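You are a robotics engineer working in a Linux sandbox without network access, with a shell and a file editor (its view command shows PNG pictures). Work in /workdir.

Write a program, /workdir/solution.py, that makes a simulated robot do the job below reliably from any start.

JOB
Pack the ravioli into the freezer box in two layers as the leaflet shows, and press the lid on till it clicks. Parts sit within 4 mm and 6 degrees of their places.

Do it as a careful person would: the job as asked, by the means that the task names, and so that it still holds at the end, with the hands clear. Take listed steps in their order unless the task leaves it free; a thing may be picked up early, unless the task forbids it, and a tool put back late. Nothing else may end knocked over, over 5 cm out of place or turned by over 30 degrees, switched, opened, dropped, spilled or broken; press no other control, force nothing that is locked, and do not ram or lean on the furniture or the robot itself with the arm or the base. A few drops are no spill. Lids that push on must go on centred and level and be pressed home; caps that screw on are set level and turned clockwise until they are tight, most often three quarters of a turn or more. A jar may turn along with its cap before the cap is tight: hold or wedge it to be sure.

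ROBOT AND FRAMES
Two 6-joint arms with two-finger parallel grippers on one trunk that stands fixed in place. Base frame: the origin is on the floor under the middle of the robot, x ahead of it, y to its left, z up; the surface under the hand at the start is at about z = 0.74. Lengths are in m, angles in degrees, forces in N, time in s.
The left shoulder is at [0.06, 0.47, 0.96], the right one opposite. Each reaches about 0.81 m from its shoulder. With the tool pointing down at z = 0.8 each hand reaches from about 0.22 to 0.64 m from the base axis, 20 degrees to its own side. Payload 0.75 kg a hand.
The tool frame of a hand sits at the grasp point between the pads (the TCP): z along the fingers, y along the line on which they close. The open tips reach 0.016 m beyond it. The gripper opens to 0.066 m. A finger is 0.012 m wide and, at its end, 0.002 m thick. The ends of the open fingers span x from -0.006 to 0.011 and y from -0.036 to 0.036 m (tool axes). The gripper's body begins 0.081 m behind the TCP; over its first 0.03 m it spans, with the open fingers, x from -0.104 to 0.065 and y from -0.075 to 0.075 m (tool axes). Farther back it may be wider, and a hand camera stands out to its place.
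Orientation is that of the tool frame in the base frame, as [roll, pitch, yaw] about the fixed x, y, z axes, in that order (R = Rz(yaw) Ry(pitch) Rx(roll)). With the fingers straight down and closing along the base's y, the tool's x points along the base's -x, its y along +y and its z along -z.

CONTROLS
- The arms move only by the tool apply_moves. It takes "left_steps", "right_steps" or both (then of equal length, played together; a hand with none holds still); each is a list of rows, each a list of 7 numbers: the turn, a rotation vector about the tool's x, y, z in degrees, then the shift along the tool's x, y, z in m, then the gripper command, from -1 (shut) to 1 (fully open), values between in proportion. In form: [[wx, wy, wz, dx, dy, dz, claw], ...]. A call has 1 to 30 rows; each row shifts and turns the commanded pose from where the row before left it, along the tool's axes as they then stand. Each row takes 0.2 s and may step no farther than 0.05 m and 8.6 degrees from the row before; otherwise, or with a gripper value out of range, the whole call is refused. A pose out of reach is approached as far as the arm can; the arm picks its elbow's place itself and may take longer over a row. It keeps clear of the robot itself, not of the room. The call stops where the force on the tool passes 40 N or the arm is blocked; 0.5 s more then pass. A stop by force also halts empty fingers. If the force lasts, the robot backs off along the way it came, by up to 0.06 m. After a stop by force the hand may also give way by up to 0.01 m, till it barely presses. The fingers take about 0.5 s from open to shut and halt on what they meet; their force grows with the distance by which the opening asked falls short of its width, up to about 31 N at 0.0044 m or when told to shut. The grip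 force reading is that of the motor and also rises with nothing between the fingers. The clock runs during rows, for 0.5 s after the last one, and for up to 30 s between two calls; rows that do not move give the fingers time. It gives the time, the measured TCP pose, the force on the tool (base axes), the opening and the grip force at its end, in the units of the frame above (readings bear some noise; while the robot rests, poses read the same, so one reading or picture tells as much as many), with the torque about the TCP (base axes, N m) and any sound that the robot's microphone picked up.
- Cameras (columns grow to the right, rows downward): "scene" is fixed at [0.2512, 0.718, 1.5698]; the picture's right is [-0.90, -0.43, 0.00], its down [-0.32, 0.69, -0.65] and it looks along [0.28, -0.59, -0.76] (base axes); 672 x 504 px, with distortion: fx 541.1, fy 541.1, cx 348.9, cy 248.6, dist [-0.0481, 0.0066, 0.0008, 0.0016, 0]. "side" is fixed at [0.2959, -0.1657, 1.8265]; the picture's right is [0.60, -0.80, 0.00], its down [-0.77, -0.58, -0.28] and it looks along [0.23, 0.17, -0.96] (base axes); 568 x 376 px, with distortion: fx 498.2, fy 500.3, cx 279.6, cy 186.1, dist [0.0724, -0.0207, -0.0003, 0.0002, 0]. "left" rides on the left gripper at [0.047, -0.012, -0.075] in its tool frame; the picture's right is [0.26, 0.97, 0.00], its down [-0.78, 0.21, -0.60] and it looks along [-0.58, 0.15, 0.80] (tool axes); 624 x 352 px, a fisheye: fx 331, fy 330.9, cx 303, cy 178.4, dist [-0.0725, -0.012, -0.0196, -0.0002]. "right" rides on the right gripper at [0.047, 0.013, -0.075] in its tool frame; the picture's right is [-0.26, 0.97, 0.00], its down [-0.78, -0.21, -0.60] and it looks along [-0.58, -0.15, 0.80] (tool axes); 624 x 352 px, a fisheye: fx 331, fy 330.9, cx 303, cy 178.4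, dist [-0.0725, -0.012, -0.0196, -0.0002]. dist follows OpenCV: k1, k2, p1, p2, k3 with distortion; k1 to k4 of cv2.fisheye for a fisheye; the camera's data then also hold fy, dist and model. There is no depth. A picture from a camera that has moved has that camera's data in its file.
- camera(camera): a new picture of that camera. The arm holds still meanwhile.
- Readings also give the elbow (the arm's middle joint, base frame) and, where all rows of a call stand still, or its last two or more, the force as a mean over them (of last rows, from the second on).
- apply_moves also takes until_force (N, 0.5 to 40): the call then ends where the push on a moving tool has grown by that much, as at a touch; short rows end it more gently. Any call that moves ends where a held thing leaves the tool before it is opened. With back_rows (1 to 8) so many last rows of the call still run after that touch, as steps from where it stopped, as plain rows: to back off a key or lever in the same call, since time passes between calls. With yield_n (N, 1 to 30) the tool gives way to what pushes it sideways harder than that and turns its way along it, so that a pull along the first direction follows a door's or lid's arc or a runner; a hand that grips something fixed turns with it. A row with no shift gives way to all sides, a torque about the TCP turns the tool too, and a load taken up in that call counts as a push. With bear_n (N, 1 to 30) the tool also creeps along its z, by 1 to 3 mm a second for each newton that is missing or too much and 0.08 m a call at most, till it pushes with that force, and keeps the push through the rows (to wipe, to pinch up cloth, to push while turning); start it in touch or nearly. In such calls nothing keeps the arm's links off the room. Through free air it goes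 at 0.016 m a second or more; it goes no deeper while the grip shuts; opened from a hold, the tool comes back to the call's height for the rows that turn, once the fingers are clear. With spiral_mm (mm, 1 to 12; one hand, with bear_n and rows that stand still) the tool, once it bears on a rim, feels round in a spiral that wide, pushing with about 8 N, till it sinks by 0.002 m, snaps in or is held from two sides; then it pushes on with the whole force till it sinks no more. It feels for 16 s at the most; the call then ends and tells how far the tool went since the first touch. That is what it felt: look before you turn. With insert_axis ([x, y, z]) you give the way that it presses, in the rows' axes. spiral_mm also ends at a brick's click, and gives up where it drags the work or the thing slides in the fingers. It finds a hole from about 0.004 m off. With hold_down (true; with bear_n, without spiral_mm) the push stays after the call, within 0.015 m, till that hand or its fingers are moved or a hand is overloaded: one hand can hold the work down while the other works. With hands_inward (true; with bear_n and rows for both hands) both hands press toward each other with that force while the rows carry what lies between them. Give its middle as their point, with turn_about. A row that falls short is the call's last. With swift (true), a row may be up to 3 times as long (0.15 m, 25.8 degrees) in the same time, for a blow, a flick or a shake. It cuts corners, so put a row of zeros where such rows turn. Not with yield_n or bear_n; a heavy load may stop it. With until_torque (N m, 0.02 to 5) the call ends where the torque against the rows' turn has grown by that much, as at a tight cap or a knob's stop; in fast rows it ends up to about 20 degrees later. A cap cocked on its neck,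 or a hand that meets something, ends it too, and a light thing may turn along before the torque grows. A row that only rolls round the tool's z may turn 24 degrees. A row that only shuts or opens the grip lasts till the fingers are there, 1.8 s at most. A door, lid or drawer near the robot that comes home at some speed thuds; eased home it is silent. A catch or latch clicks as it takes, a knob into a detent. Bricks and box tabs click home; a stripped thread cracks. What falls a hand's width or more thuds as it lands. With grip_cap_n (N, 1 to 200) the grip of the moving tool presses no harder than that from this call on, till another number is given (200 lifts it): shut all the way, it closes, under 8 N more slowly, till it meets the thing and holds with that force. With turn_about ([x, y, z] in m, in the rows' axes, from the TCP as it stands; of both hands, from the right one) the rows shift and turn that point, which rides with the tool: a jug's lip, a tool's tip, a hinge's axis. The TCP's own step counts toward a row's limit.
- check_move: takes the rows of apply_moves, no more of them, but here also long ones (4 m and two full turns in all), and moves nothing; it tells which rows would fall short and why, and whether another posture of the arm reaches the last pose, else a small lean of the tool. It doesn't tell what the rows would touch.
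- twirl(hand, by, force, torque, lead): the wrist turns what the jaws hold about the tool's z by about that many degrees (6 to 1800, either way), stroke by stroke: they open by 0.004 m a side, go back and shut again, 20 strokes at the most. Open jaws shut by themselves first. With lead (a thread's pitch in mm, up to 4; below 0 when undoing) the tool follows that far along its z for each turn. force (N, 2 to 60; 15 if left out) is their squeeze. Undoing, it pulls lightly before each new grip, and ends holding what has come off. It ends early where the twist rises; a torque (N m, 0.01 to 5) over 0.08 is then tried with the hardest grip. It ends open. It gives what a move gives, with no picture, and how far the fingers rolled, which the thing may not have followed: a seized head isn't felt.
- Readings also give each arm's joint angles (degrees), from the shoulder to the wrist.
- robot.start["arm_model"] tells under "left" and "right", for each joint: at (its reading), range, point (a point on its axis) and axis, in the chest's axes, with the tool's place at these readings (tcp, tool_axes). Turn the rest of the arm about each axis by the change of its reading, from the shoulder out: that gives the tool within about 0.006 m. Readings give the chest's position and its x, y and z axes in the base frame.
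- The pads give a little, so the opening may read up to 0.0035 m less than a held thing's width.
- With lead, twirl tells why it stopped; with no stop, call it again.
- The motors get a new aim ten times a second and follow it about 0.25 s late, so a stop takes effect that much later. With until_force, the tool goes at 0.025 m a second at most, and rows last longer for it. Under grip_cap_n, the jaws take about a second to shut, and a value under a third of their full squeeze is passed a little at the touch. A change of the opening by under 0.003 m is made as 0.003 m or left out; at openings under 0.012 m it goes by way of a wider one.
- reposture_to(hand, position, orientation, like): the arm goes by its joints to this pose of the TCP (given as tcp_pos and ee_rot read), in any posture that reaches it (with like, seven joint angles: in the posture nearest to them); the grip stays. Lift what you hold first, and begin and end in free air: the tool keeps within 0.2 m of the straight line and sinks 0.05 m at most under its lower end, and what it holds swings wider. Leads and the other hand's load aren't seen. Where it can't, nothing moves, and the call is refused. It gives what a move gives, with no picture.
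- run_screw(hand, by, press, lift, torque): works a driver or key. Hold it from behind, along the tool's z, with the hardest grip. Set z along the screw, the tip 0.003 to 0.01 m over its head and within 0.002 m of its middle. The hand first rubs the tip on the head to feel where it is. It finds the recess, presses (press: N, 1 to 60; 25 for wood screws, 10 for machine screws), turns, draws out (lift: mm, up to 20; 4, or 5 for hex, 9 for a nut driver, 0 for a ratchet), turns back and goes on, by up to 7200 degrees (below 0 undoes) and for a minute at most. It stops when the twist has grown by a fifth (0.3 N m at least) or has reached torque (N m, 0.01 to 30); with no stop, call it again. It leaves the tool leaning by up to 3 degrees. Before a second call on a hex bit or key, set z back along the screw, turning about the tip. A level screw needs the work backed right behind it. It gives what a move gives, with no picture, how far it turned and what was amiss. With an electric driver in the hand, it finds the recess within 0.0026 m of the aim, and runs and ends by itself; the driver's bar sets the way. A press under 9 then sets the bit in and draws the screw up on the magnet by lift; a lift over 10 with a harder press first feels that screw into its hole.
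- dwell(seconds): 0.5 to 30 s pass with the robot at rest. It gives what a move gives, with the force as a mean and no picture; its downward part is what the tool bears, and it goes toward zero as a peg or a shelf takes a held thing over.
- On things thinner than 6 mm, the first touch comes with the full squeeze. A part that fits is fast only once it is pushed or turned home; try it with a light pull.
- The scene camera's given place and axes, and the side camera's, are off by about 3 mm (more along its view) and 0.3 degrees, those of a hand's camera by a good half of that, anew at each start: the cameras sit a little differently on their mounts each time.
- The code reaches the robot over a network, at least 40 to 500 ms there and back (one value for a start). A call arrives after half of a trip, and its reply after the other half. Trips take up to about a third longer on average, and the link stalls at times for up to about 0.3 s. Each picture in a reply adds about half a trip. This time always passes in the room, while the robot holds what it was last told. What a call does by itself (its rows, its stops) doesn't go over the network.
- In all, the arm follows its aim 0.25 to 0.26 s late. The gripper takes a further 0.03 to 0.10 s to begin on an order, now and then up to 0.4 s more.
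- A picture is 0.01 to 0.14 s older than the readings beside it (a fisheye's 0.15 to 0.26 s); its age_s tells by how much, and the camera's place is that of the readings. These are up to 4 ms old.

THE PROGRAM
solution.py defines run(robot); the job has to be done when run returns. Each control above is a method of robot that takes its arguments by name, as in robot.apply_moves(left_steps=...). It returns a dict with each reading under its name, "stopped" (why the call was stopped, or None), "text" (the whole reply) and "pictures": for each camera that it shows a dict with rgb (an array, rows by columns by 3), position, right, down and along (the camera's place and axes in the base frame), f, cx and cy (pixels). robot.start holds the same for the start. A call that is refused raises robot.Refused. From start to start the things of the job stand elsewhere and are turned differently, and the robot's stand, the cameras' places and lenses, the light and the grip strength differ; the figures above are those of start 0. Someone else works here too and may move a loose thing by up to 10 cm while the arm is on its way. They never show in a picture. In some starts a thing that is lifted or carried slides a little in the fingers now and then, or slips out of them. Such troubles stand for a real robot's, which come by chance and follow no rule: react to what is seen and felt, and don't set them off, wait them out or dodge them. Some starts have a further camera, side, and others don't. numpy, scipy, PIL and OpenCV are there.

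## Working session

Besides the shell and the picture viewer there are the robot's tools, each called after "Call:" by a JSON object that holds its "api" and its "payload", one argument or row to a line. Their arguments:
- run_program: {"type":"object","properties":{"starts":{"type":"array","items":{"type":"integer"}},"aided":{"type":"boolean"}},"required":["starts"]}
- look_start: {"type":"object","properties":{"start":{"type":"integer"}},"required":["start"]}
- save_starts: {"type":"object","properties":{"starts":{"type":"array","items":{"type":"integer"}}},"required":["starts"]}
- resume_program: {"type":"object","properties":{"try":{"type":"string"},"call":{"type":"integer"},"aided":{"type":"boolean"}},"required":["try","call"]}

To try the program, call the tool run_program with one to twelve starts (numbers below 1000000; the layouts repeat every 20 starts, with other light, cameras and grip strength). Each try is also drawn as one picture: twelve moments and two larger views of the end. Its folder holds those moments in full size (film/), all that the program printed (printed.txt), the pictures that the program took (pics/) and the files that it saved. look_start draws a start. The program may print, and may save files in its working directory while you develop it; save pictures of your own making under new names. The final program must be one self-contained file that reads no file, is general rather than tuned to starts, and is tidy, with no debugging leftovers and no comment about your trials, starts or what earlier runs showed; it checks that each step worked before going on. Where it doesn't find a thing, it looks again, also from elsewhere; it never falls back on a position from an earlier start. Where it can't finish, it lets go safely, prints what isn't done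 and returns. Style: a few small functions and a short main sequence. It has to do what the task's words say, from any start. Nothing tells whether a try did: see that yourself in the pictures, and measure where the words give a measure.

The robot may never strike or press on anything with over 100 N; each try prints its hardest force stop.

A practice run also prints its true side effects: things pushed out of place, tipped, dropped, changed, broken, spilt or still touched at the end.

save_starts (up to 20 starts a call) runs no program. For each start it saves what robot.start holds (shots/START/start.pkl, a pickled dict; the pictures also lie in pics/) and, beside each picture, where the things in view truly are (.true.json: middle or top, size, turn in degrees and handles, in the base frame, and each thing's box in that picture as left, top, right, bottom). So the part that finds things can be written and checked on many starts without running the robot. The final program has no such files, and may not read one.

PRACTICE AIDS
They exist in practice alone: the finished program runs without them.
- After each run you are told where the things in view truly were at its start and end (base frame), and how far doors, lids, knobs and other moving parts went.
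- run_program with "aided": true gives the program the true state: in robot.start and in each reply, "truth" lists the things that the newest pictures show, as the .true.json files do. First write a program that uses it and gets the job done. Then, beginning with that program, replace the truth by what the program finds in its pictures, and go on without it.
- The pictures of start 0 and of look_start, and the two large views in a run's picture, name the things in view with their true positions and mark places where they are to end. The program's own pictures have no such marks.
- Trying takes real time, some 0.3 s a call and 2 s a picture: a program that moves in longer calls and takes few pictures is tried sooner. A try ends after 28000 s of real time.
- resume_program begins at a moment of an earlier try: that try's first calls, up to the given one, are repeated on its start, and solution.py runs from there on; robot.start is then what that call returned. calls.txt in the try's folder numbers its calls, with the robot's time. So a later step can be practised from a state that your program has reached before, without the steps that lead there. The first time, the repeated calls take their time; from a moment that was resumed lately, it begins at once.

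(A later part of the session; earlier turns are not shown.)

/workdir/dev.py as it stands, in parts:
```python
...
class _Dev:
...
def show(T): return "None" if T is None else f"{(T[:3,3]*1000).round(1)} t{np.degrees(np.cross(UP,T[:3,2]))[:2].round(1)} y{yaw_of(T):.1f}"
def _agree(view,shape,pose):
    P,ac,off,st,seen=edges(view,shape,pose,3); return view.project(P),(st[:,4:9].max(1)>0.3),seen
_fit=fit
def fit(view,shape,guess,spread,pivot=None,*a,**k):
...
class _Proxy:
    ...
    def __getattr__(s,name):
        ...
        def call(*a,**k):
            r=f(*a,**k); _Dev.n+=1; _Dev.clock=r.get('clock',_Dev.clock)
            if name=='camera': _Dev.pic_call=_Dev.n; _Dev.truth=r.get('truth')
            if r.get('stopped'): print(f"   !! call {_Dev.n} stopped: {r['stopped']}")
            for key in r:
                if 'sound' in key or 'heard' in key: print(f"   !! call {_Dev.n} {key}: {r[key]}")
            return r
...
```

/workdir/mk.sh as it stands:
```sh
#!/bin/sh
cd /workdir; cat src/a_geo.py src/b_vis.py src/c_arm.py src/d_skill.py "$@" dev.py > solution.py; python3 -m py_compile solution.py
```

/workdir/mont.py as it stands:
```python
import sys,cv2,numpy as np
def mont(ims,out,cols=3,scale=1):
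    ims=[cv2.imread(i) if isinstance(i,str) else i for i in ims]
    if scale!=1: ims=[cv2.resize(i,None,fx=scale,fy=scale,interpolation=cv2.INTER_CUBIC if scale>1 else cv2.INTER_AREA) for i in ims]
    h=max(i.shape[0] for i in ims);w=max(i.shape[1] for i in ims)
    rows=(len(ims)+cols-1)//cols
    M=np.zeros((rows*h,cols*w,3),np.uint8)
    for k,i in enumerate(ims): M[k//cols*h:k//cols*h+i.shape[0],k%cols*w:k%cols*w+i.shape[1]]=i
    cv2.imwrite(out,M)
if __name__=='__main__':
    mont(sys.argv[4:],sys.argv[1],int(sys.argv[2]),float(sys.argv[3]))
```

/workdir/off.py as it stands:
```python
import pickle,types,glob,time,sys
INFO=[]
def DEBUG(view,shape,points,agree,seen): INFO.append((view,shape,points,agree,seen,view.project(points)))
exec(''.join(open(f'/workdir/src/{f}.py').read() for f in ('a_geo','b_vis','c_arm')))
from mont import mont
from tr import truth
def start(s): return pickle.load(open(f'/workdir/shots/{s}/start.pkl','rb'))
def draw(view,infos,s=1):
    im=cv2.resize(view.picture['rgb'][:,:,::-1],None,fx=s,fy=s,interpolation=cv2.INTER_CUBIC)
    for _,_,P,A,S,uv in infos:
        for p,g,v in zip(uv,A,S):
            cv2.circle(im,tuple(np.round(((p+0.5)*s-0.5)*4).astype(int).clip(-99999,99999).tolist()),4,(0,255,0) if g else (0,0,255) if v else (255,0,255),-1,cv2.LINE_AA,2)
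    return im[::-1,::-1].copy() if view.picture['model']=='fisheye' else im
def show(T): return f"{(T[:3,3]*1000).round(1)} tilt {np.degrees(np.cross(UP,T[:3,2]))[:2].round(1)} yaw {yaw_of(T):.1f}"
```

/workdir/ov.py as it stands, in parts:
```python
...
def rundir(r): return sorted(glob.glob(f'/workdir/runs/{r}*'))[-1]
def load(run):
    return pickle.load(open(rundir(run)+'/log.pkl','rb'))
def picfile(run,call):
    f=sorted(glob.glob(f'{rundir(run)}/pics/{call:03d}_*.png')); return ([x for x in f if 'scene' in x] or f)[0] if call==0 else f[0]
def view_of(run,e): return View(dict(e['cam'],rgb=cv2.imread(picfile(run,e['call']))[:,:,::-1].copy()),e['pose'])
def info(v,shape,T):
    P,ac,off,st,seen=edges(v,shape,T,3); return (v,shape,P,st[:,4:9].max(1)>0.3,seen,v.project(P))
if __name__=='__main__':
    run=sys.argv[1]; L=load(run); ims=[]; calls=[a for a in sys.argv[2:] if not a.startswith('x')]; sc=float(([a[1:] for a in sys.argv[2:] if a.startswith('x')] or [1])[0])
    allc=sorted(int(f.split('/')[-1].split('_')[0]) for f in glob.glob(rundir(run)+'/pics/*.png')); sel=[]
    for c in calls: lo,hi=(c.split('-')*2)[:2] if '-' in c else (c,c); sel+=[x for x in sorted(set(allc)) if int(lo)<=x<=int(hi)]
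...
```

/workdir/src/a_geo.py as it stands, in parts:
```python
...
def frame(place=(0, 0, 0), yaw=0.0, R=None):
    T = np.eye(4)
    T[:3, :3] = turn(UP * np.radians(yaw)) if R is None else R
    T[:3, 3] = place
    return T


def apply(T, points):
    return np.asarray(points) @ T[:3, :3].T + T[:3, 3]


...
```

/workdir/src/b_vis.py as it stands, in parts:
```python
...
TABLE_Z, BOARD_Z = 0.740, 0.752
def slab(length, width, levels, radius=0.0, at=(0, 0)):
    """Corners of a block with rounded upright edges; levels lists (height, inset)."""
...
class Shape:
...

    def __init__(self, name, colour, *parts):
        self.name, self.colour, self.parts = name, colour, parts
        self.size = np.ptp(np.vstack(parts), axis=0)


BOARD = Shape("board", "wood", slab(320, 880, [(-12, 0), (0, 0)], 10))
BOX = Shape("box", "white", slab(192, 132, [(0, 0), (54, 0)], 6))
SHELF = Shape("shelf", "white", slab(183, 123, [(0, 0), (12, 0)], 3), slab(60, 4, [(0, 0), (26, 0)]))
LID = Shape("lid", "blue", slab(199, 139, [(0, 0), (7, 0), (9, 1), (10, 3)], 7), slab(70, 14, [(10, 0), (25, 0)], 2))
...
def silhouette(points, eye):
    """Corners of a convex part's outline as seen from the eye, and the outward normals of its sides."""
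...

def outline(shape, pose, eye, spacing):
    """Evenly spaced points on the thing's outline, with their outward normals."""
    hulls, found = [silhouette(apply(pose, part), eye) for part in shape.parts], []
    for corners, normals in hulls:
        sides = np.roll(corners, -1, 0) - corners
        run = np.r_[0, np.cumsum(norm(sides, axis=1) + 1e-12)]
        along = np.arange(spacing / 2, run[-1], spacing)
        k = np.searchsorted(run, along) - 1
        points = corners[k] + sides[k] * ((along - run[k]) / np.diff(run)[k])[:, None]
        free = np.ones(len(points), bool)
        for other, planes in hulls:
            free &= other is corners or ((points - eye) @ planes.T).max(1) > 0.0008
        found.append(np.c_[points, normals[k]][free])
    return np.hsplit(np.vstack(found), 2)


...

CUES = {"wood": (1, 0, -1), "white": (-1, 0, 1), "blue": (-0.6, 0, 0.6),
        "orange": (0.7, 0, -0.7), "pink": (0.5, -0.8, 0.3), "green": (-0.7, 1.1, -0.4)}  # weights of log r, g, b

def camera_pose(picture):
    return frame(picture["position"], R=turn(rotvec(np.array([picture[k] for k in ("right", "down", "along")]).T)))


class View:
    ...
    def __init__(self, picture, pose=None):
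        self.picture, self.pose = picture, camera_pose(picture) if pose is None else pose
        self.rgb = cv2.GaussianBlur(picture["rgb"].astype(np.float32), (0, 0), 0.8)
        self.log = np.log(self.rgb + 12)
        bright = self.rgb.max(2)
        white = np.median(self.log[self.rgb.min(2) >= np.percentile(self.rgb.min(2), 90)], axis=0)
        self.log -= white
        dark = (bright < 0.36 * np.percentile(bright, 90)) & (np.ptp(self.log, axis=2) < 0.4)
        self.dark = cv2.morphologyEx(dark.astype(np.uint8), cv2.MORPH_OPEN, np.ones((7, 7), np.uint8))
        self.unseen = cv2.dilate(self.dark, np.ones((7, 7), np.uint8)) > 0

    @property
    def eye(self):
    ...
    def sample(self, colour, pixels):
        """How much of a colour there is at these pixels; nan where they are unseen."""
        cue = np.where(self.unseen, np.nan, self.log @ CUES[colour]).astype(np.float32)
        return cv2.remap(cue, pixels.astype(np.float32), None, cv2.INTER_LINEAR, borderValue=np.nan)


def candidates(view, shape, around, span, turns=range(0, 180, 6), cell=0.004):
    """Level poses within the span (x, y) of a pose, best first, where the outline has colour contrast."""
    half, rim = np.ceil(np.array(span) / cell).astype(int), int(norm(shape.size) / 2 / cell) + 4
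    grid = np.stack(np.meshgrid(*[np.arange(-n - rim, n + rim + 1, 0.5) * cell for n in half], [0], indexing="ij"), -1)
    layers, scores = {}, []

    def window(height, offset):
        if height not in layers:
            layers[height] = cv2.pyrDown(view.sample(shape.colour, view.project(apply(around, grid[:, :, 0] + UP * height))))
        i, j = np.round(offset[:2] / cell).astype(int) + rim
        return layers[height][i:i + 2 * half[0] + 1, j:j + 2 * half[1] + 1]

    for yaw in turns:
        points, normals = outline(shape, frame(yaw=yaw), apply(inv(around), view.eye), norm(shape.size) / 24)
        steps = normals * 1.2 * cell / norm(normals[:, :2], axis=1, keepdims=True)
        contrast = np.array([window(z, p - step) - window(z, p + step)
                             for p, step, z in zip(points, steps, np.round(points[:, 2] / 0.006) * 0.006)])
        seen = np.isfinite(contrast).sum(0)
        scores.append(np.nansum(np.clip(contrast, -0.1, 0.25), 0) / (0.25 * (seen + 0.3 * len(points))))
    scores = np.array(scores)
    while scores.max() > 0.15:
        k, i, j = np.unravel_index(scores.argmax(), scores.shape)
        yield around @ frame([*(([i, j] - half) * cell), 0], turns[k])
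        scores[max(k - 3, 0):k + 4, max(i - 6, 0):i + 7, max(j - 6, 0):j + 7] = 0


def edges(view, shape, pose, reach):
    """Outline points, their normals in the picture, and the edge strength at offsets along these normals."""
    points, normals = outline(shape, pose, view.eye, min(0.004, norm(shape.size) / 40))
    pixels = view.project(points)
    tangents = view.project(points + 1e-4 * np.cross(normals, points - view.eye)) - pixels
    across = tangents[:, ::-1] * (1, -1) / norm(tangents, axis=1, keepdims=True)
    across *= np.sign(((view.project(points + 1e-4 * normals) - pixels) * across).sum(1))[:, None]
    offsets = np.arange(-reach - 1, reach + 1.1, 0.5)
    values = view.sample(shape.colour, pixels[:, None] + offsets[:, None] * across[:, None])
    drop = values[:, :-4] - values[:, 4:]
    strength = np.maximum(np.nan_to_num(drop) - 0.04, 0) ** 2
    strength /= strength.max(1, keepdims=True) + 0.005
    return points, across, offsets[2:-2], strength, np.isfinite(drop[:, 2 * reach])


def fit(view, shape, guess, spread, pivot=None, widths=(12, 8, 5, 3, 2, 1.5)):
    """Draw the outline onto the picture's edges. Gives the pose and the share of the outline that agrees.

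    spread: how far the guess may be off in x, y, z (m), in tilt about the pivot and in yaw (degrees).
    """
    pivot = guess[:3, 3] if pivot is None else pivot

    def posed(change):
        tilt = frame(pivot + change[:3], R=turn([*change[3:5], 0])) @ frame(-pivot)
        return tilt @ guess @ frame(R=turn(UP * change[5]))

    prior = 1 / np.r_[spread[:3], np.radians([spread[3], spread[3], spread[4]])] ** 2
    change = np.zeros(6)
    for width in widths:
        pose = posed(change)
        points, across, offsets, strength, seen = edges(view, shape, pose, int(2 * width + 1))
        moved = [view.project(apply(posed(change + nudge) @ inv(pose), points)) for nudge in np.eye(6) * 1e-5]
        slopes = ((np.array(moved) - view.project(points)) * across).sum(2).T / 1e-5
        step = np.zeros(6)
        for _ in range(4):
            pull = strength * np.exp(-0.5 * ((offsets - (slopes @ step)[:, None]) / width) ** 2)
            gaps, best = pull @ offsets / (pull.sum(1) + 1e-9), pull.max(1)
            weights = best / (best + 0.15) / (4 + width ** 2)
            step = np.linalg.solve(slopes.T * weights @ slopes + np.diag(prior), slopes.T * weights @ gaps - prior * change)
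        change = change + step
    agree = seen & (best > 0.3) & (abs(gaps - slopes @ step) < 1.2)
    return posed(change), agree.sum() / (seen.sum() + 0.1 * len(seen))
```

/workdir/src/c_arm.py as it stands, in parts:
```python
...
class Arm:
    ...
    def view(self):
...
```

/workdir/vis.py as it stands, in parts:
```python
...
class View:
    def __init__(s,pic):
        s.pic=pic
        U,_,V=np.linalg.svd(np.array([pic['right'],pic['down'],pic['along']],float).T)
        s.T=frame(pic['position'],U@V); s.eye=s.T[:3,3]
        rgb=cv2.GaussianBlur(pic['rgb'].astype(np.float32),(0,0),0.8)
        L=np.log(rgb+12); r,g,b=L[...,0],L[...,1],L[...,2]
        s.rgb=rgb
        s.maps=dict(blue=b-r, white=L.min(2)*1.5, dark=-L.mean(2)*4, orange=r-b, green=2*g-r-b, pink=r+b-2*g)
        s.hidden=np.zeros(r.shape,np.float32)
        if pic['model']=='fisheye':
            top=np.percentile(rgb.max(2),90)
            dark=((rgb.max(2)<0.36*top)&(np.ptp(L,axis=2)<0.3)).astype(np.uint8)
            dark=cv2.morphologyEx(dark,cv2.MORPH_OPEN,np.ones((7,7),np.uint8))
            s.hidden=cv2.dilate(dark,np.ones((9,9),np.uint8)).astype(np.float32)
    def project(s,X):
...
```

Call:
{"api": "run_program", "payload": {
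  "starts": [0,6],
  "aided": true
}}

```text
start 0: the program ran to its end; ended at 51 s after 29 calls; force stops 0; side effects: none; picture: runs/007_start0/film.png
truly, at the start (base frame, m): freezer box middle [0.575, 0.0, 0.779], turned -90.0 degrees; long divider middle [0.4, 0.0, 0.763], turned -90.0 degrees; short divider middle [0.445, 0.078, 0.763], turned -90.0 degrees; short divider middle [0.445, -0.078, 0.763], turned -90.0 degrees; box shelf middle [0.447, -0.26, 0.765], turned -88.0 degrees; orange raviolo middle [0.489, 0.452, 0.757], turned -160.0 degrees; orange raviolo middle [0.544, 0.244, 0.761], turned 120.0 degrees; orange raviolo middle [0.735, 0.334, 0.749], turned -34.0 degrees; orange raviolo middle [0.629, 0.168, 0.761], turned -177.0 degrees; orange raviolo middle [0.524, 0.355, 0.761], turned -66.0 degrees; orange raviolo middle [0.605, 0.321, 0.761], turned 90.0 degrees; green raviolo middle [0.382, 0.254, 0.761], turned 86.0 degrees; pink raviolo middle [0.516, 0.16, 0.761], turned -31.0 degrees; green raviolo middle [0.65, 0.248, 0.761], turned -51.0 degrees; green raviolo middle [0.388, 0.178, 0.761], turned -20.0 degrees; pink raviolo middle [0.378, 0.366, 0.761], turned 53.0 degrees
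truly, at the end (base frame, m): freezer box middle [0.575, 0.0, 0.779], turned -90.0 degrees; long divider middle [0.4, 0.0, 0.763], turned -90.0 degrees; short divider middle [0.445, 0.078, 0.763], turned -90.0 degrees; short divider middle [0.445, -0.078, 0.763], turned -90.0 degrees; box shelf middle [0.447, -0.26, 0.765], turned -88.0 degrees; orange raviolo middle [0.489, 0.452, 0.757], turned -160.0 degrees; orange raviolo middle [0.544, 0.244, 0.761], turned 120.0 degrees; orange raviolo middle [0.735, 0.334, 0.749], turned -34.0 degrees; orange raviolo middle [0.629, 0.168, 0.761], turned -177.0 degrees; orange raviolo middle [0.524, 0.355, 0.761], turned -66.0 degrees; orange raviolo middle [0.605, 0.321, 0.761], turned 90.0 degrees; green raviolo middle [0.382, 0.254, 0.761], turned 86.0 degrees; pink raviolo middle [0.516, 0.16, 0.761], turned -31.0 degrees; green raviolo middle [0.65, 0.248, 0.761], turned -51.0 degrees; green raviolo middle [0.388, 0.178, 0.761], turned -20.0 degrees; pink raviolo middle [0.378, 0.366, 0.761], turned 53.0 degrees
] dz 0.5 -> [ 604.4 -262.8  752. ] t[0. 0.] y89.0
   grip#11 right 0 {'grip_cap_n': 31} -> w 0.0133 F 31.1 at [ 605.7 -263.2  765. ] t[0.2 0.2] y89.2
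held [ 0.4 -1.3 13. ] t[-0.2 -0.2] y0.2 [ 0. -0. 14.] t[0. 0.] y-0.0
   fit#13 lid [ 603.2 -263.5  790.7] t[-0.2  0.2] y88.4 sc 0.74 d[0.7 0.  1.3]
   grip#16 right 0.04 {} -> w 0.0403 F 0.0 at [ 526.9 -541.8  755.3] t[-0.   0.1] y179.9
   grip#18 right 0.066 {} -> w 0.0661 F 0.1 at [ 527.3 -542.9  804.8] t[0.3 0.1] y-179.9
   fit#20 board [559.4 -15.4 734.7] t[-2.6  6.3] y-2.6 sc 0.53 d[  3.5 -18.  -17.3]
     level right skew [ 1.6 -8.6  0.7] dz 4.1 -> [572.6  -4.3 752. ] t[0. 0.] y-0.0
   fit#20 box [628.4 -22.2 733.6] t[-0.9  3.8] y2.8 sc 0.40 d[  4.5  -0.7 -18.4]
   fit#20 box [587.5   2.6 769.2] t[ 1.8 -2.9] y92.0 sc 0.57 d[-8.4 -3.9 17.2]
   fit#20 box [510.2 -29.5 754.6] t[ 0.9 -0.2] y2.1 sc 0.30 d[ 6.2 -0.   2.6]
   fit#22 board [619.8  34.  788.1] t[13.6 -0.6] y0.8 sc 0.35 d[47.2 38.3 36.1]
   fit#22 box [794.9 -82.5 748. ] t[0.4 0.8] y90.6 sc 0.51 d[ 3.  3. -4.]
   fit#22 box [619.1  59.9 756. ] t[ 0.  -1.9] y2.9 sc 0.45 d[-0.8 -6.6  4. ]
   fit#22 box [588.2   4.9 767.3] t[ 2.  -2.6] y92.6 sc 0.63 d[ -3.7 -25.6  15.3]
     level right skew [-0.4 -6.   0.8] dz -1.6 -> [ 5.812e+02 -5.000e-01  7.520e+02] t[0. 0.] y92.5
   TRUE freezer box [0.575, 0.0, 0.779] -90.0 tilt 0
   TRUE box shelf [0.447, -0.26, 0.765] -88.0 tilt 0
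0.35260468196496464 [-95.  35.  34.] t[24.2 -0. ] y90.0 [-7.76337152e-17 -4.22618262e-01 -9.06307787e-01]
   grip#23 right 0.066 {} -> w 0.0661 F 0.1 at [ 487.9 -152.2  894. ] t[ 7.7 -3. ] y-88.4
   fit#25 box [581.5 -10.6 747.4] t[-1.8 -0.4] y90.6 sc 0.47 d[  0.3 -10.1  -4.6]
     level right skew [ 1.4 -5.6  0.7] dz 0.5 -> [580.7  -6.9 752. ] t[0. 0.] y90.6
   fit#27 box [576.5  -8.7 751.6] t[-0.1 -0.2] y90.0 sc 0.33 d[-4.2 -1.8 -0.4]
   TRUE freezer box [0.575, 0.0, 0.779] -90.0 tilt 0
   TRUE box shelf [0.447, -0.26, 0.765] -88.0 tilt 0
Traceback (most recent call last):
  File "solution.py", line 567, in run
    try: _run(_Proxy(robot))
         ~~~~^^^^^^^^^^^^^^^
  File "solution.py", line 516, in run
    R.move(raised(R.pose,0.04),speed=0.04); v=R.view(); T,sc=fit(v,BOX,R.pose@held,(0.003,0.003,0.003,6,2),R.pose[:3,3]); tell('box')
                                                                       ~~~~~~^~~~~
ValueError: matmul: Input operand 1 does not have enough dimensions (has 0, gufunc core with signature (n?,k),(k,m?)->(n?,m?) requires 1)

END calls 29 clock 50.7

start 6: the program ran to its end; ended at 44 s after 25 calls; force stops 0; side effects: none; picture: runs/007_start6/film.png
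truly, at the start (base frame, m): freezer box middle [0.462, -0.011, 0.779], turned -135.0 degrees; long divider middle [0.288, 0.01, 0.763], turned -90.0 degrees; short divider middle [0.334, 0.088, 0.763], turned -90.0 degrees; short divider middle [0.333, -0.068, 0.763], turned -90.0 degrees; box shelf middle [0.334, -0.25, 0.765], turned -88.0 degrees; orange raviolo middle [0.387, 0.333, 0.761], turned 0.0 degrees; orange raviolo middle [0.462, 0.252, 0.761], turned 101.0 degrees; orange raviolo middle [0.623, 0.442, 0.749], turned 101.0 degrees; orange raviolo middle [0.552, 0.15, 0.761], turned -77.0 degrees; orange raviolo middle [0.428, 0.409, 0.761], turned -54.0 degrees; orange raviolo middle [0.633, 0.336, 0.749], turned 65.0 degrees; green raviolo middle [0.303, 0.411, 0.761], turned 163.0 degrees; pink raviolo middle [0.278, 0.146, 0.761], turned 107.0 degrees; green raviolo middle [0.54, 0.256, 0.761], turned -51.0 degrees; green raviolo middle [0.463, 0.18, 0.761], turned -18.0 degrees; pink raviolo middle [0.316, 0.222, 0.761], turned -83.0 degrees
truly, at the end (base frame, m): freezer box middle [0.461, -0.058, 0.779], turned -136.0 degrees; long divider middle [0.288, 0.01, 0.763], turned -90.0 degrees; short divider middle [0.334, 0.088, 0.763], turned -90.0 degrees; short divider middle [0.333, -0.068, 0.763], turned -90.0 degrees; box shelf middle [0.334, -0.25, 0.765], turned -88.0 degrees; orange raviolo middle [0.387, 0.333, 0.761], turned 0.0 degrees; orange raviolo middle [0.462, 0.252, 0.761], turned 101.0 degrees; orange raviolo middle [0.623, 0.442, 0.749], turned 101.0 degrees; orange raviolo middle [0.552, 0.15, 0.761], turned -77.0 degrees; orange raviolo middle [0.428, 0.409, 0.761], turned -54.0 degrees; orange raviolo middle [0.633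, 0.336, 0.749], turned 65.0 degrees; green raviolo middle [0.303, 0.411, 0.761], turned 163.0 degrees; pink raviolo middle [0.278, 0.146, 0.761], turned 107.0 degrees; green raviolo middle [0.54, 0.256, 0.761], turned -51.0 degrees; green raviolo middle [0.463, 0.18, 0.761], turned -18.0 degrees; pink raviolo middle [0.316, 0.222, 0.761], turned -83.0 degrees
9] t[1.9 1.2] y86.1 sc 0.89 d[ 0.9 26.4 -1.1]
     level right skew [-1.5 -1.3  0. ] dz -0.9 -> [ 490.3 -251.2  752. ] t[0. 0.] y85.9
0 [ 0.  0. 14.] t[-0.  0.] y180.0
   grip#5 right 0.066 {} -> w 0.066 F 0.0 at [ 383.8 -272.   907.2] t[ 3.8 -3.3] y-148.5
   fit#7 lid [ 490.5 -248.7  752.3] t[ 0.5 -0.3] y85.9 sc 0.82 d[0.2 2.5 0.3]
     level right skew [-1.9 -1.   0. ] dz -1.3 -> [ 490.1 -249.4  752. ] t[0. 0.] y85.9
   fit#9 lid [ 490.3 -249.9  751.8] t[ 0.  -0.2] y85.6 sc 0.82 d[ 0.2 -0.5 -0.2]
     level right skew [-1.9 -0.8  0. ] dz -1.0 -> [ 490.1 -249.9  752. ] t[0. 0.] y85.6
   grip#11 right 0 {'grip_cap_n': 31} -> w 0.0132 F 33.3 at [ 489.1 -249.5  765.1] t[-0.1 -0.2] y-94.8
held [ 0.3 -1.1 13. ] t[-0.2 -0.1] y179.6 [-0.  0. 14.] t[-0.  0.] y180.0
   fit#13 lid [ 489.4 -250.7  792.3] t[0.4 0.4] y85.6 sc 0.73 d[-0.8 -0.2  0.6]
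   grip#16 right 0.04 {} -> w 0.0402 F 0.1 at [ 381.2 -536.6  753.9] t[ 0.2 -0. ] y179.9
   grip#18 right 0.066 {} -> w 0.066 F 0.0 at [ 384.2 -536.7  808.6] t[0.2 0.7] y179.6
   fit#20 board [410.1  11.7 751.4] t[0.7 1.3] y-2.2 sc 0.65 d[-5.5  2.9 -0.6]
     level right skew [-2.5 -2.1  1.7] dz 0.3 -> [412.3   9.7 752. ] t[0. 0.] y-0.4
   fit#20 box [460.2 -11.5 753.8] t[ 0.2 -0. ] y45.1 sc 0.65 d[0.5 0.  1.8]
   fit#20 box [646.9 173.3 742.2] t[-1.3  0.7] y88.1 sc 0.29 d[  7.3 -27.1  -9.8]
   fit#20 box [651.4 174.9 757.1] t[ 0.5 -0.7] y17.1 sc 0.13 d[23.8 10.5  5.1]
     level right skew [-2.8 -2.1  1.7] dz -1.4 -> [460.1 -12.2 752. ] t[0. 0.] y45.1
   TRUE freezer box [0.462, -0.011, 0.779] -135.0 tilt 0
   TRUE box shelf [0.334, -0.25, 0.765] -88.0 tilt 0
0 [-95.   0.  34.] t[-0.  0.] y90.0 [ 0.  0. -1.]
   grip#21 right 0.066 {} -> w 0.066 F 0.1 at [413.7 -46.6 897.4] t[ 6.1 -1.9] y-127.9
   fit#23 box [470.1 -22.4 756.7] t[-0.8 -1.5] y53.8 sc 0.07 d[ 10.  -10.3   4.7]
   TRUE freezer box [0.461, -0.058, 0.779] -136.0 tilt 0
   TRUE box shelf [0.334, -0.25, 0.765] -88.0 tilt 0
Traceback (most recent call last):
  File "solution.py", line 567, in run
    try: _run(_Proxy(robot))
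         ~~~~^^^^^^^^^^^^^^^
  File "solution.py", line 516, in run
    R.move(raised(R.pose,0.04),speed=0.04); v=R.view(); T,sc=fit(v,BOX,R.pose@held,(0.003,0.003,0.003,6,2),R.pose[:3,3]); tell('box')
                                                                       ~~~~~~^~~~~
ValueError: matmul: Input operand 1 does not have enough dimensions (has 0, gufunc core with signature (n?,k),(k,m?)->(n?,m?) requires 1)

END calls 25 clock 43.7
```

```bash
cd /workdir; head -22 runs/007_start0/printed.txt; python3 ov.py 007_start0 0-30
```

```text
   fit#0 board [518.2 265.4 754.1] t[0.1 0.2] y-0.1 sc 0.64 d[0.2 9.4 2.1]
   fit#0 board [517.5  -4.2 753.8] t[-0. -0.] y-0.2 sc 0.74 d[-0.5  3.8  1.8]
   fit#0 board [526.3 255.9 746.8] t[ 0.2 -0.1] y6.1 sc 0.22 d[ 8.3 63.9 -5.2]
[517.5  -4.2 752. ] t[0. 0.] y-0.2
   fit#2 board [557.9 -12.3 727.8] t[ 3.9 -4.4] y9.9 sc 0.40 d[ 40.4  -8.1 -24.2]
     level left skew [ -3.5   4.7 -10.1] dz 7.8 -> [483.  -32.9 752. ] t[0. 0.] y-0.1
   fit#4 board [550.1   4.  750.6] t[-0.1 -0.6] y1.4 sc 0.45 d[32.7  8.2 -1.4]
     level right skew [ 0.1  0.6 -1.6] dz 1.5 -> [555.9   2.6 752. ] t[0. 0.] y-0.2
   fit#4 lid [ 597.3 -262.7  744.6] t[0.7 3. ] y88.8 sc 0.89 d[ 4.6 -0.5 -7.4]
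   fit#4 lid [ 597.2 -262.4  744.8] t[0.2 3. ] y88.6 sc 0.89 d[  4.6 -28.1  -7.2]
   fit#4 lid [ 597.4 -263.   744.4] t[1.2 3. ] y88.9 sc 0.89 d[ 4.7 27.3 -7.6]
     level right skew [-0.5 -2.4 -1.6] dz 3.0 -> [ 606.6 -264.9  752. ] t[0. 0.] y88.8
0.9578161154801014 [ 0.  0. 14.] t[-0.  0.] y-0.0
   grip#5 right 0.066 {} -> w 0.0661 F 0.0 at [ 483.9 -276.4  909.8] t[ 2.1 -2.8] y-157.3
   fit#7 lid [ 605.  -261.7  753.7] t[0.6 0.1] y89.2 sc 0.82 d[-1.6  3.2  1.7]
     level right skew [-1.2 -2.5 -1.6] dz 1.4 -> [ 605.1 -262.6  752. ] t[0. 0.] y89.2
   fit#9 lid [ 604.5 -262.8  752.9] t[ 0.1 -0.1] y89.0 sc 0.81 d[-0.6 -0.1  0.9]
     level right skew [-1.2 -2.4 -1.6] dz 0.5 -> [ 604.4 -262.8  752. ] t[0. 0.] y89.0
   grip#11 right 0 {'grip_cap_n': 31} -> w 0.0133 F 31.1 at [ 605.7 -263.2  765. ] t[0.2 0.2] y89.2
held [ 0.4 -1.3 13. ] t[-0.2 -0.2] y0.2 [ 0. -0. 14.] t[0. 0.] y-0.0
   fit#13 lid [ 603.2 -263.5  790.7] t[-0.2  0.2] y88.4 sc 0.74 d[0.7 0.  1.3]
   grip#16 right 0.04 {} -> w 0.0403 F 0.0 at [ 526.9 -541.8  755.3] t[-0.   0.1] y179.9
```

View /workdir/v/a.png

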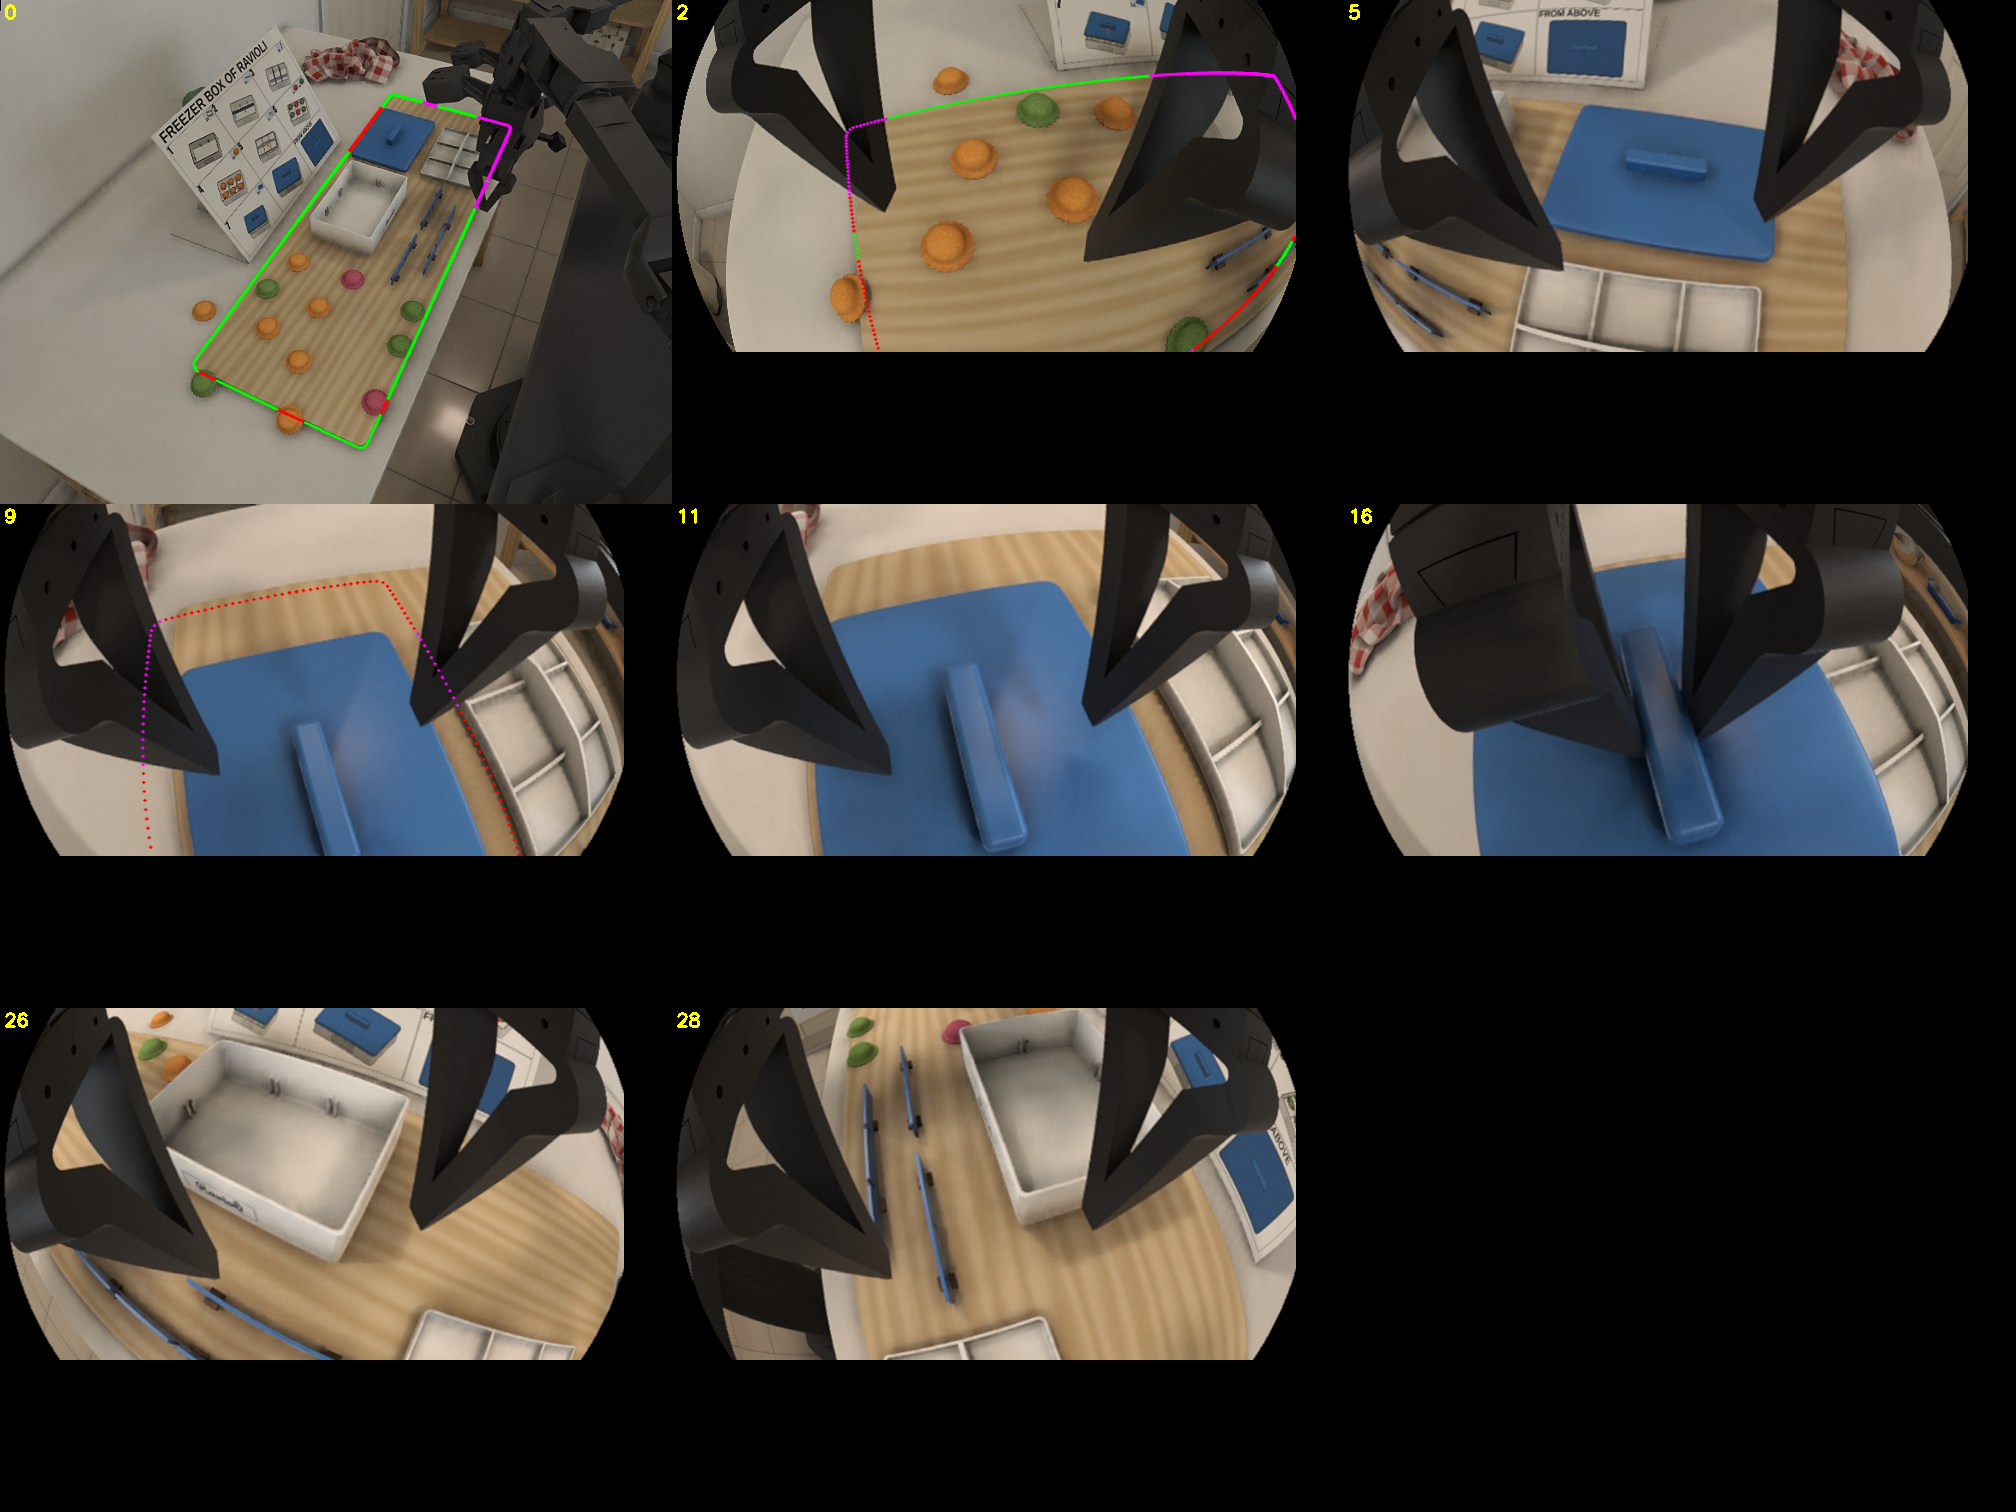

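```bash
cd /workdir; ls runs/007_start0/pics runs/007_start6/pics | grep -v json | tr '\n' ' '; grep camera runs/007_start0/calls.txt | tr '\n' ';'; python3 - <<'E'
import cv2,numpy as np,glob
from mont import mont
F=sorted(glob.glob('runs/007_start0/pics/*_right.png'))[-2:]+sorted(glob.glob('runs/007_start6/pics/*_right.png'))[-2:]
ims=[cv2.imread(f)[::-1,::-1][:300,100:500].copy() for f in F]
mont(ims,'v/a.png',2,2.2)
E
```

```text
runs/007_start0/pics: 000_left.png 000_right.png 000_scene.png 000_side.png 002_left.png 005_right.png 009_right.png 011_right.png 016_right.png 026_right.png 028_right.png 032_right.png 034_right.png 036_right.png  runs/007_start6/pics: 000_left.png 000_right.png 000_scene.png 000_side.png 002_left.png 005_right.png 009_right.png 011_right.png 016_right.png 026_right.png 030_right.png 032_right.png 2 3.1 s camera;4 6.2 s camera;7 13.6 s camera;9 15.2 s camera;13 19.3 s camera;20 36.6 s camera;22 40.0 s camera;25 47.4 s camera;27 48.8 s camera;29 50.8 s camera;
```

View /workdir/v/a.png

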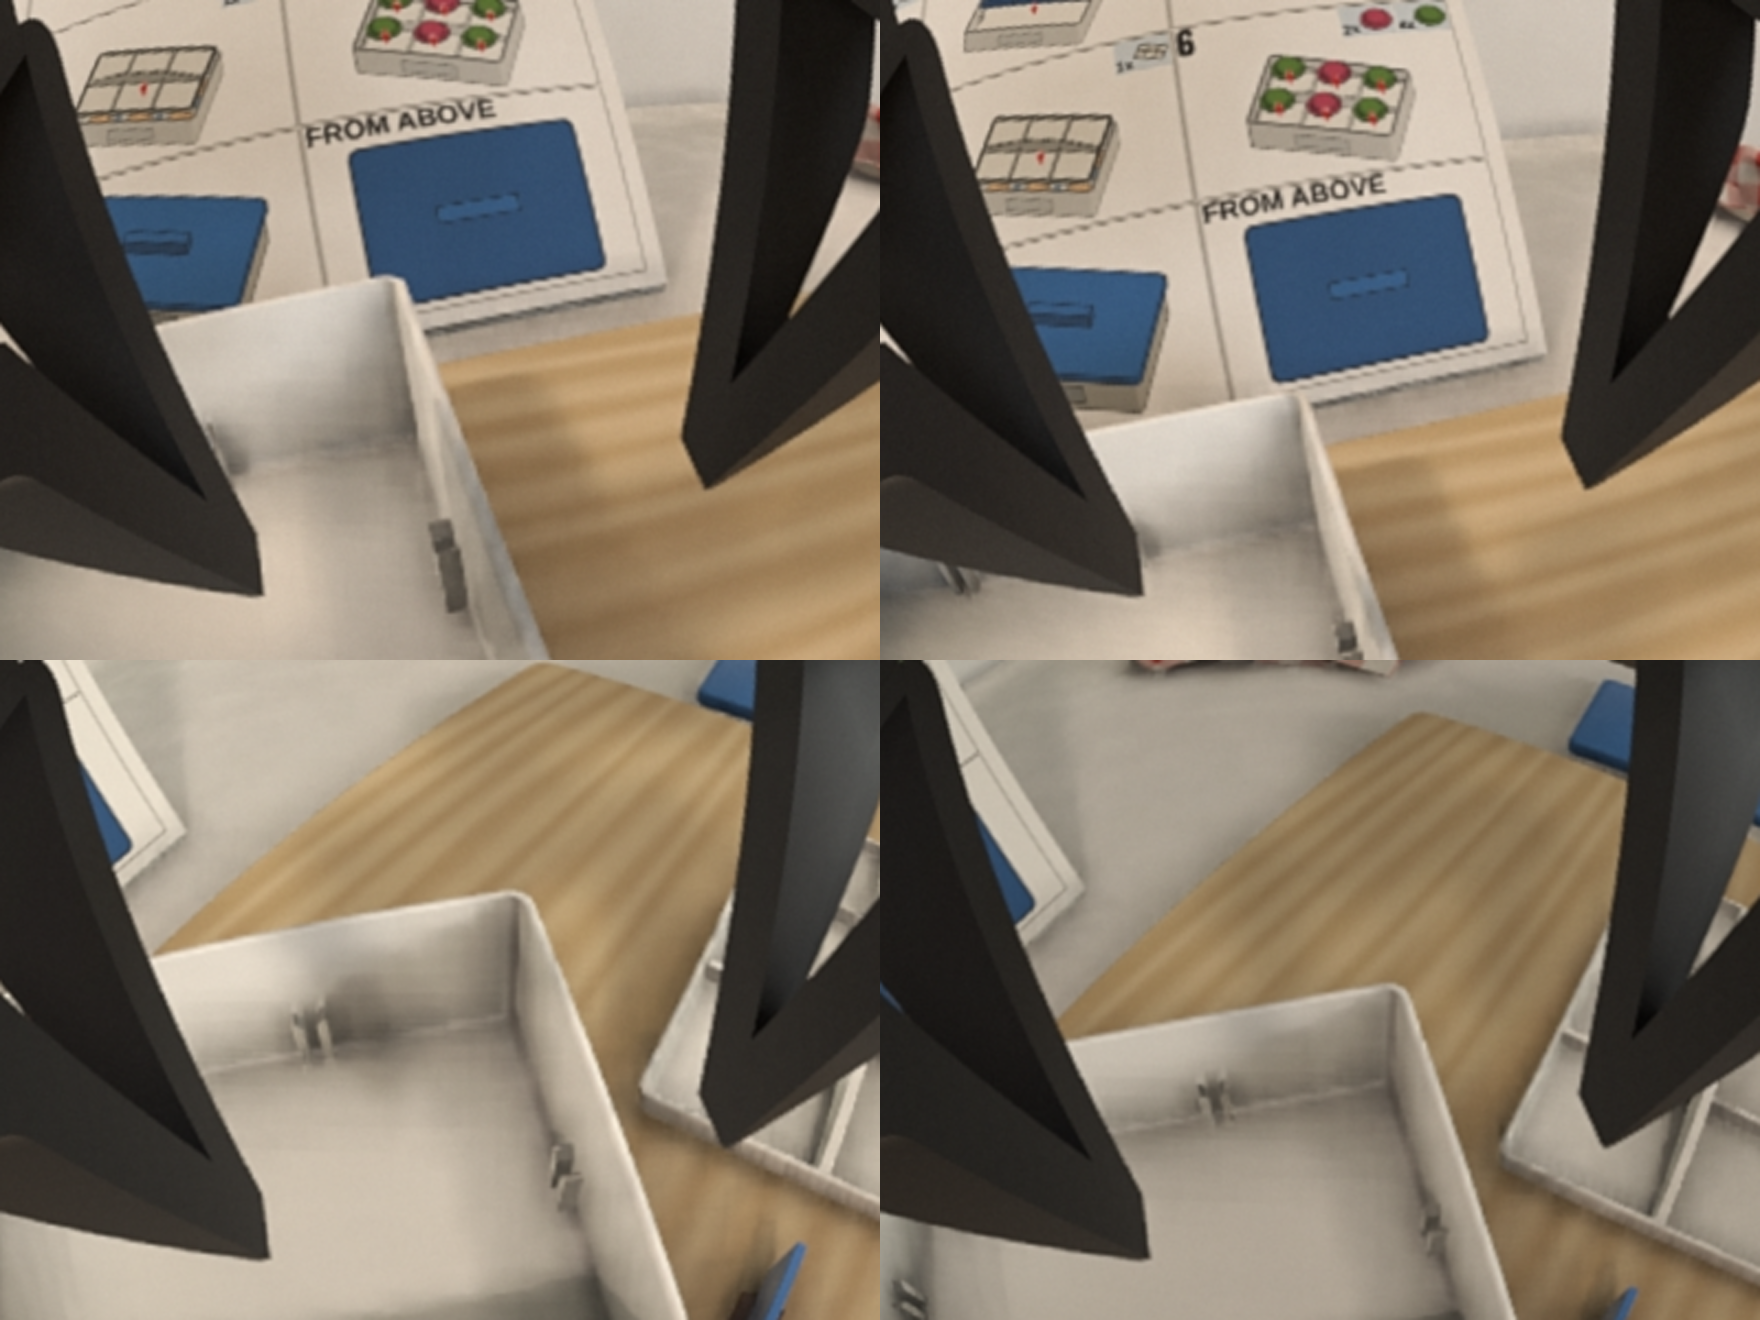

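```bash
cd /workdir; python3 - <<'E'
s=open('src/b_vis.py').read()
s=s.replace('''    def __init__(self, name, colour, *parts):
        self.name, self.colour, self.parts = name, colour, parts
''','''    def __init__(self, name, colour, *parts, rim=None):
        self.name, self.colour, self.parts = name, colour, parts
        self.outlines = {colour: parts} if rim is None else {colour: parts, "light": [rim]}
''')
s=s.replace('''slab(192, 132, [(0, 0), (54, 0)], 6))''','''slab(192, 132, [(0, 0), (54, 0)], 6), rim=slab(192, 132, [(54, 0)], 6))''')
s=s.replace('''slab(60, 4, [(0, 0), (26, 0)]))''','''slab(60, 4, [(0, 0), (26, 0)]),
              rim=slab(183, 123, [(12, 0)], 3))''')
s=s.replace('''def outline(shape, pose, eye, spacing):
    """Evenly spaced points on the thing's outline, with their outward normals."""
    hulls, found = [silhouette(apply(pose, part), eye) for part in shape.parts], []''','''def outline(parts, pose, eye, spacing):
    """Evenly spaced points on the joint outline of the parts, with their outward normals."""
    hulls, found = [silhouette(apply(pose, part), eye) for part in parts], []''')
a=s.index("CUES = {"); b=s.index("def camera_pose")
s=s[:a]+'''CUES = {  # weights of log red, green and blue, and the range that tells the colour from its surroundings
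    "wood": ((1, 0, -1), -0.03, 0.4), "white": ((-1, 0, 1), -0.4, 0.03), "light": ((0.2, 0.3, 0.3), -0.8, 1),
    "blue": ((-0.6, 0, 0.6), 0.03, 1), "orange": ((0.8, 0, -0.8), 0.38, 1),
    "pink": ((0.6, -0.95, 0.35), 0.05, 1), "green": ((-0.7, 1.3, -0.6), 0.1, 1)}


'''+s[b:]
s=s.replace('''        cue = np.where(self.unseen, np.nan, self.log @ CUES[colour]).astype(np.float32)
        return cv2.remap(cue, pixels''','''        if colour not in self.cues:
            weights, low, high = CUES[colour]
            self.cues[colour] = np.where(self.unseen, np.nan, np.clip(self.log @ weights, low, high)).astype(np.float32)
        return cv2.remap(self.cues[colour], pixels''')
s=s.replace('''np.uint8)) > 0
''','''np.uint8)) > 0
        self.cues = {}
''')
s=s.replace("self.dark = cv2.morph","dark = cv2.morph").replace("cv2.dilate(self.dark","cv2.dilate(dark")
s=s.replace("outline(shape, frame(yaw=yaw)","outline(shape.parts, frame(yaw=yaw)")
s=s.replace('''def edges(view, shape, pose, reach):''','''def edges(view, shape, colour, pose, reach):''')
s=s.replace("outline(shape, pose, view.eye, min","outline(shape.outlines[colour], pose, view.eye, min")
s=s.replace("view.sample(shape.colour, pixels[","view.sample(colour, pixels[")
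s=s.replace("offsets[2:-2], strength, np.isfinite","strength, np.isfinite")
s=s.replace('''        points, across, offsets, strength, seen = edges(view, shape, pose, int(2 * width + 1))
''','''        reach = int(2 * width + 1)
        found = [edges(view, shape, colour, pose, reach) for colour in shape.outlines]
        points, across, strength, seen = map(np.concatenate, zip(*found))
        offsets = np.arange(-reach, reach + 0.1, 0.5)
''')
s=s.replace("/ (4 + width ** 2)","* 25 / ((seen.sum() + 20) * (0.5 + width ** 2))")
open('src/b_vis.py','w').write(s)
s=open('dev.py').read()
a=s.index("def _agree");b=s.index("_fit=fit"); s=s[:a]+s[b:]
s=s.replace("_Dev.truth=r.get('truth')","_Dev.truth=r.get('truth'); cv2.imwrite(f'p{_Dev.n:04d}.png',list(r['pictures'].values())[0]['rgb'][:,:,::-1])")
open('dev.py','w').write(s)
s=open('ov.py').read()
a=s.index("def picfile");b=s.index("def view_of")
s=s[:a]+'''def picfile(run,call):
    return f'{rundir(run)}/pics/000_scene.png' if call==0 else f'{rundir(run)}/p{call:04d}.png'
'''+s[b:]
s=s.replace("P,ac,off,st,seen=edges(v,shape,T,3);","P,ac,st,seen=map(np.concatenate,zip(*[edges(v,shape,c,T,3) for c in shape.outlines]));")
s=s.replace("""sorted(int(f.split('/')[-1].split('_')[0]) for f in glob.glob(rundir(run)+'/pics/*.png'))""","""sorted(int(f[-8:-4]) for f in glob.glob(rundir(run)+'/p[0-9]*.png'))""")
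open('ov.py','w').write(s)
import glob,shutil
for r in glob.glob('runs/007*'):
    calls=[int(l.split()[0]) for l in open(r+'/calls.txt') if 'camera' in l]
    for c,f in zip(calls,[f for f in sorted(glob.glob(r+'/pics/*.png')) if '/000_' not in f]): shutil.copy(f,f'{r}/p{c:04d}.png')
E
cat > t14.py <<'E'
from ov import *
ims=[]
for run,s in(('007_start0',0),('007_start6',6)):
    L=load(run); sk=None
    for c in sorted(set(e['call'] for e in L if e['shape']=='box')):
        e=[e for e in L if e['call']==c][0]; v=view_of(run,e)
        tb=[t for t in e['truth'] if 'freezer' in t['name']][0]; G=frame((*tb['centre'][:2],BOARD_Z),tb['yaw'])
        t=time.time()
        R=[fit(v,BOX,g,(0.01,0.01,0.003,1.5,6),e['pivot']) for g in islice(candidates(v,BOX,frame(G[:3,3]),(0.2,0.2)),3)]
        print(run,c,[round(float(r[1]),2) for r in R],round(time.time()-t,2)); T,sc=max(R,key=lambda r:r[1]); print('  ',show(T),'true',show(G))
        ims.append(draw(v,[info(v,BOX,T)]))
mont(ims,'v/a.png',3)
E
python3 t14.py
```

```text
007_start0 20 [0.49, 0.37, 0.24] 0.22
   [576.7  -9.5 749.2] tilt [0.3 0.9] yaw 90.8 true [575.   0. 752.] tilt [0. 0.] yaw -90.0
007_start0 22 [0.27, 0.33, 0.31] 0.17
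   [589.6  28.8 754.8] tilt [-0.2 -2.1] yaw 92.5 true [575.   0. 752.] tilt [0. 0.] yaw -90.0
007_start0 25 [0.62, 0.4, 0.48] 0.17
   [ 438.2 -178.2  749.9] tilt [ 0.7 -0.2] yaw 93.4 true [575.   0. 752.] tilt [0. 0.] yaw -90.0
007_start0 27 [0.42, 0.27, 0.46] 0.19
   [574.5  -7.8 754.1] tilt [ 0.4 -0.8] yaw 90.1 true [575.   0. 752.] tilt [0. 0.] yaw -90.0
007_start6 20 [0.76, 0.53, 0.2] 0.17
   [457.8 -11.2 751.3] tilt [0.4 0.7] yaw 43.4 true [462. -11. 752.] tilt [0. 0.] yaw -135.0
007_start6 23 [0.77, 0.67, 0.31] 0.17
   [460.6 -59.7 751.7] tilt [-0.1 -0.1] yaw 42.9 true [461. -58. 752.] tilt [0. 0.] yaw -136.0
```

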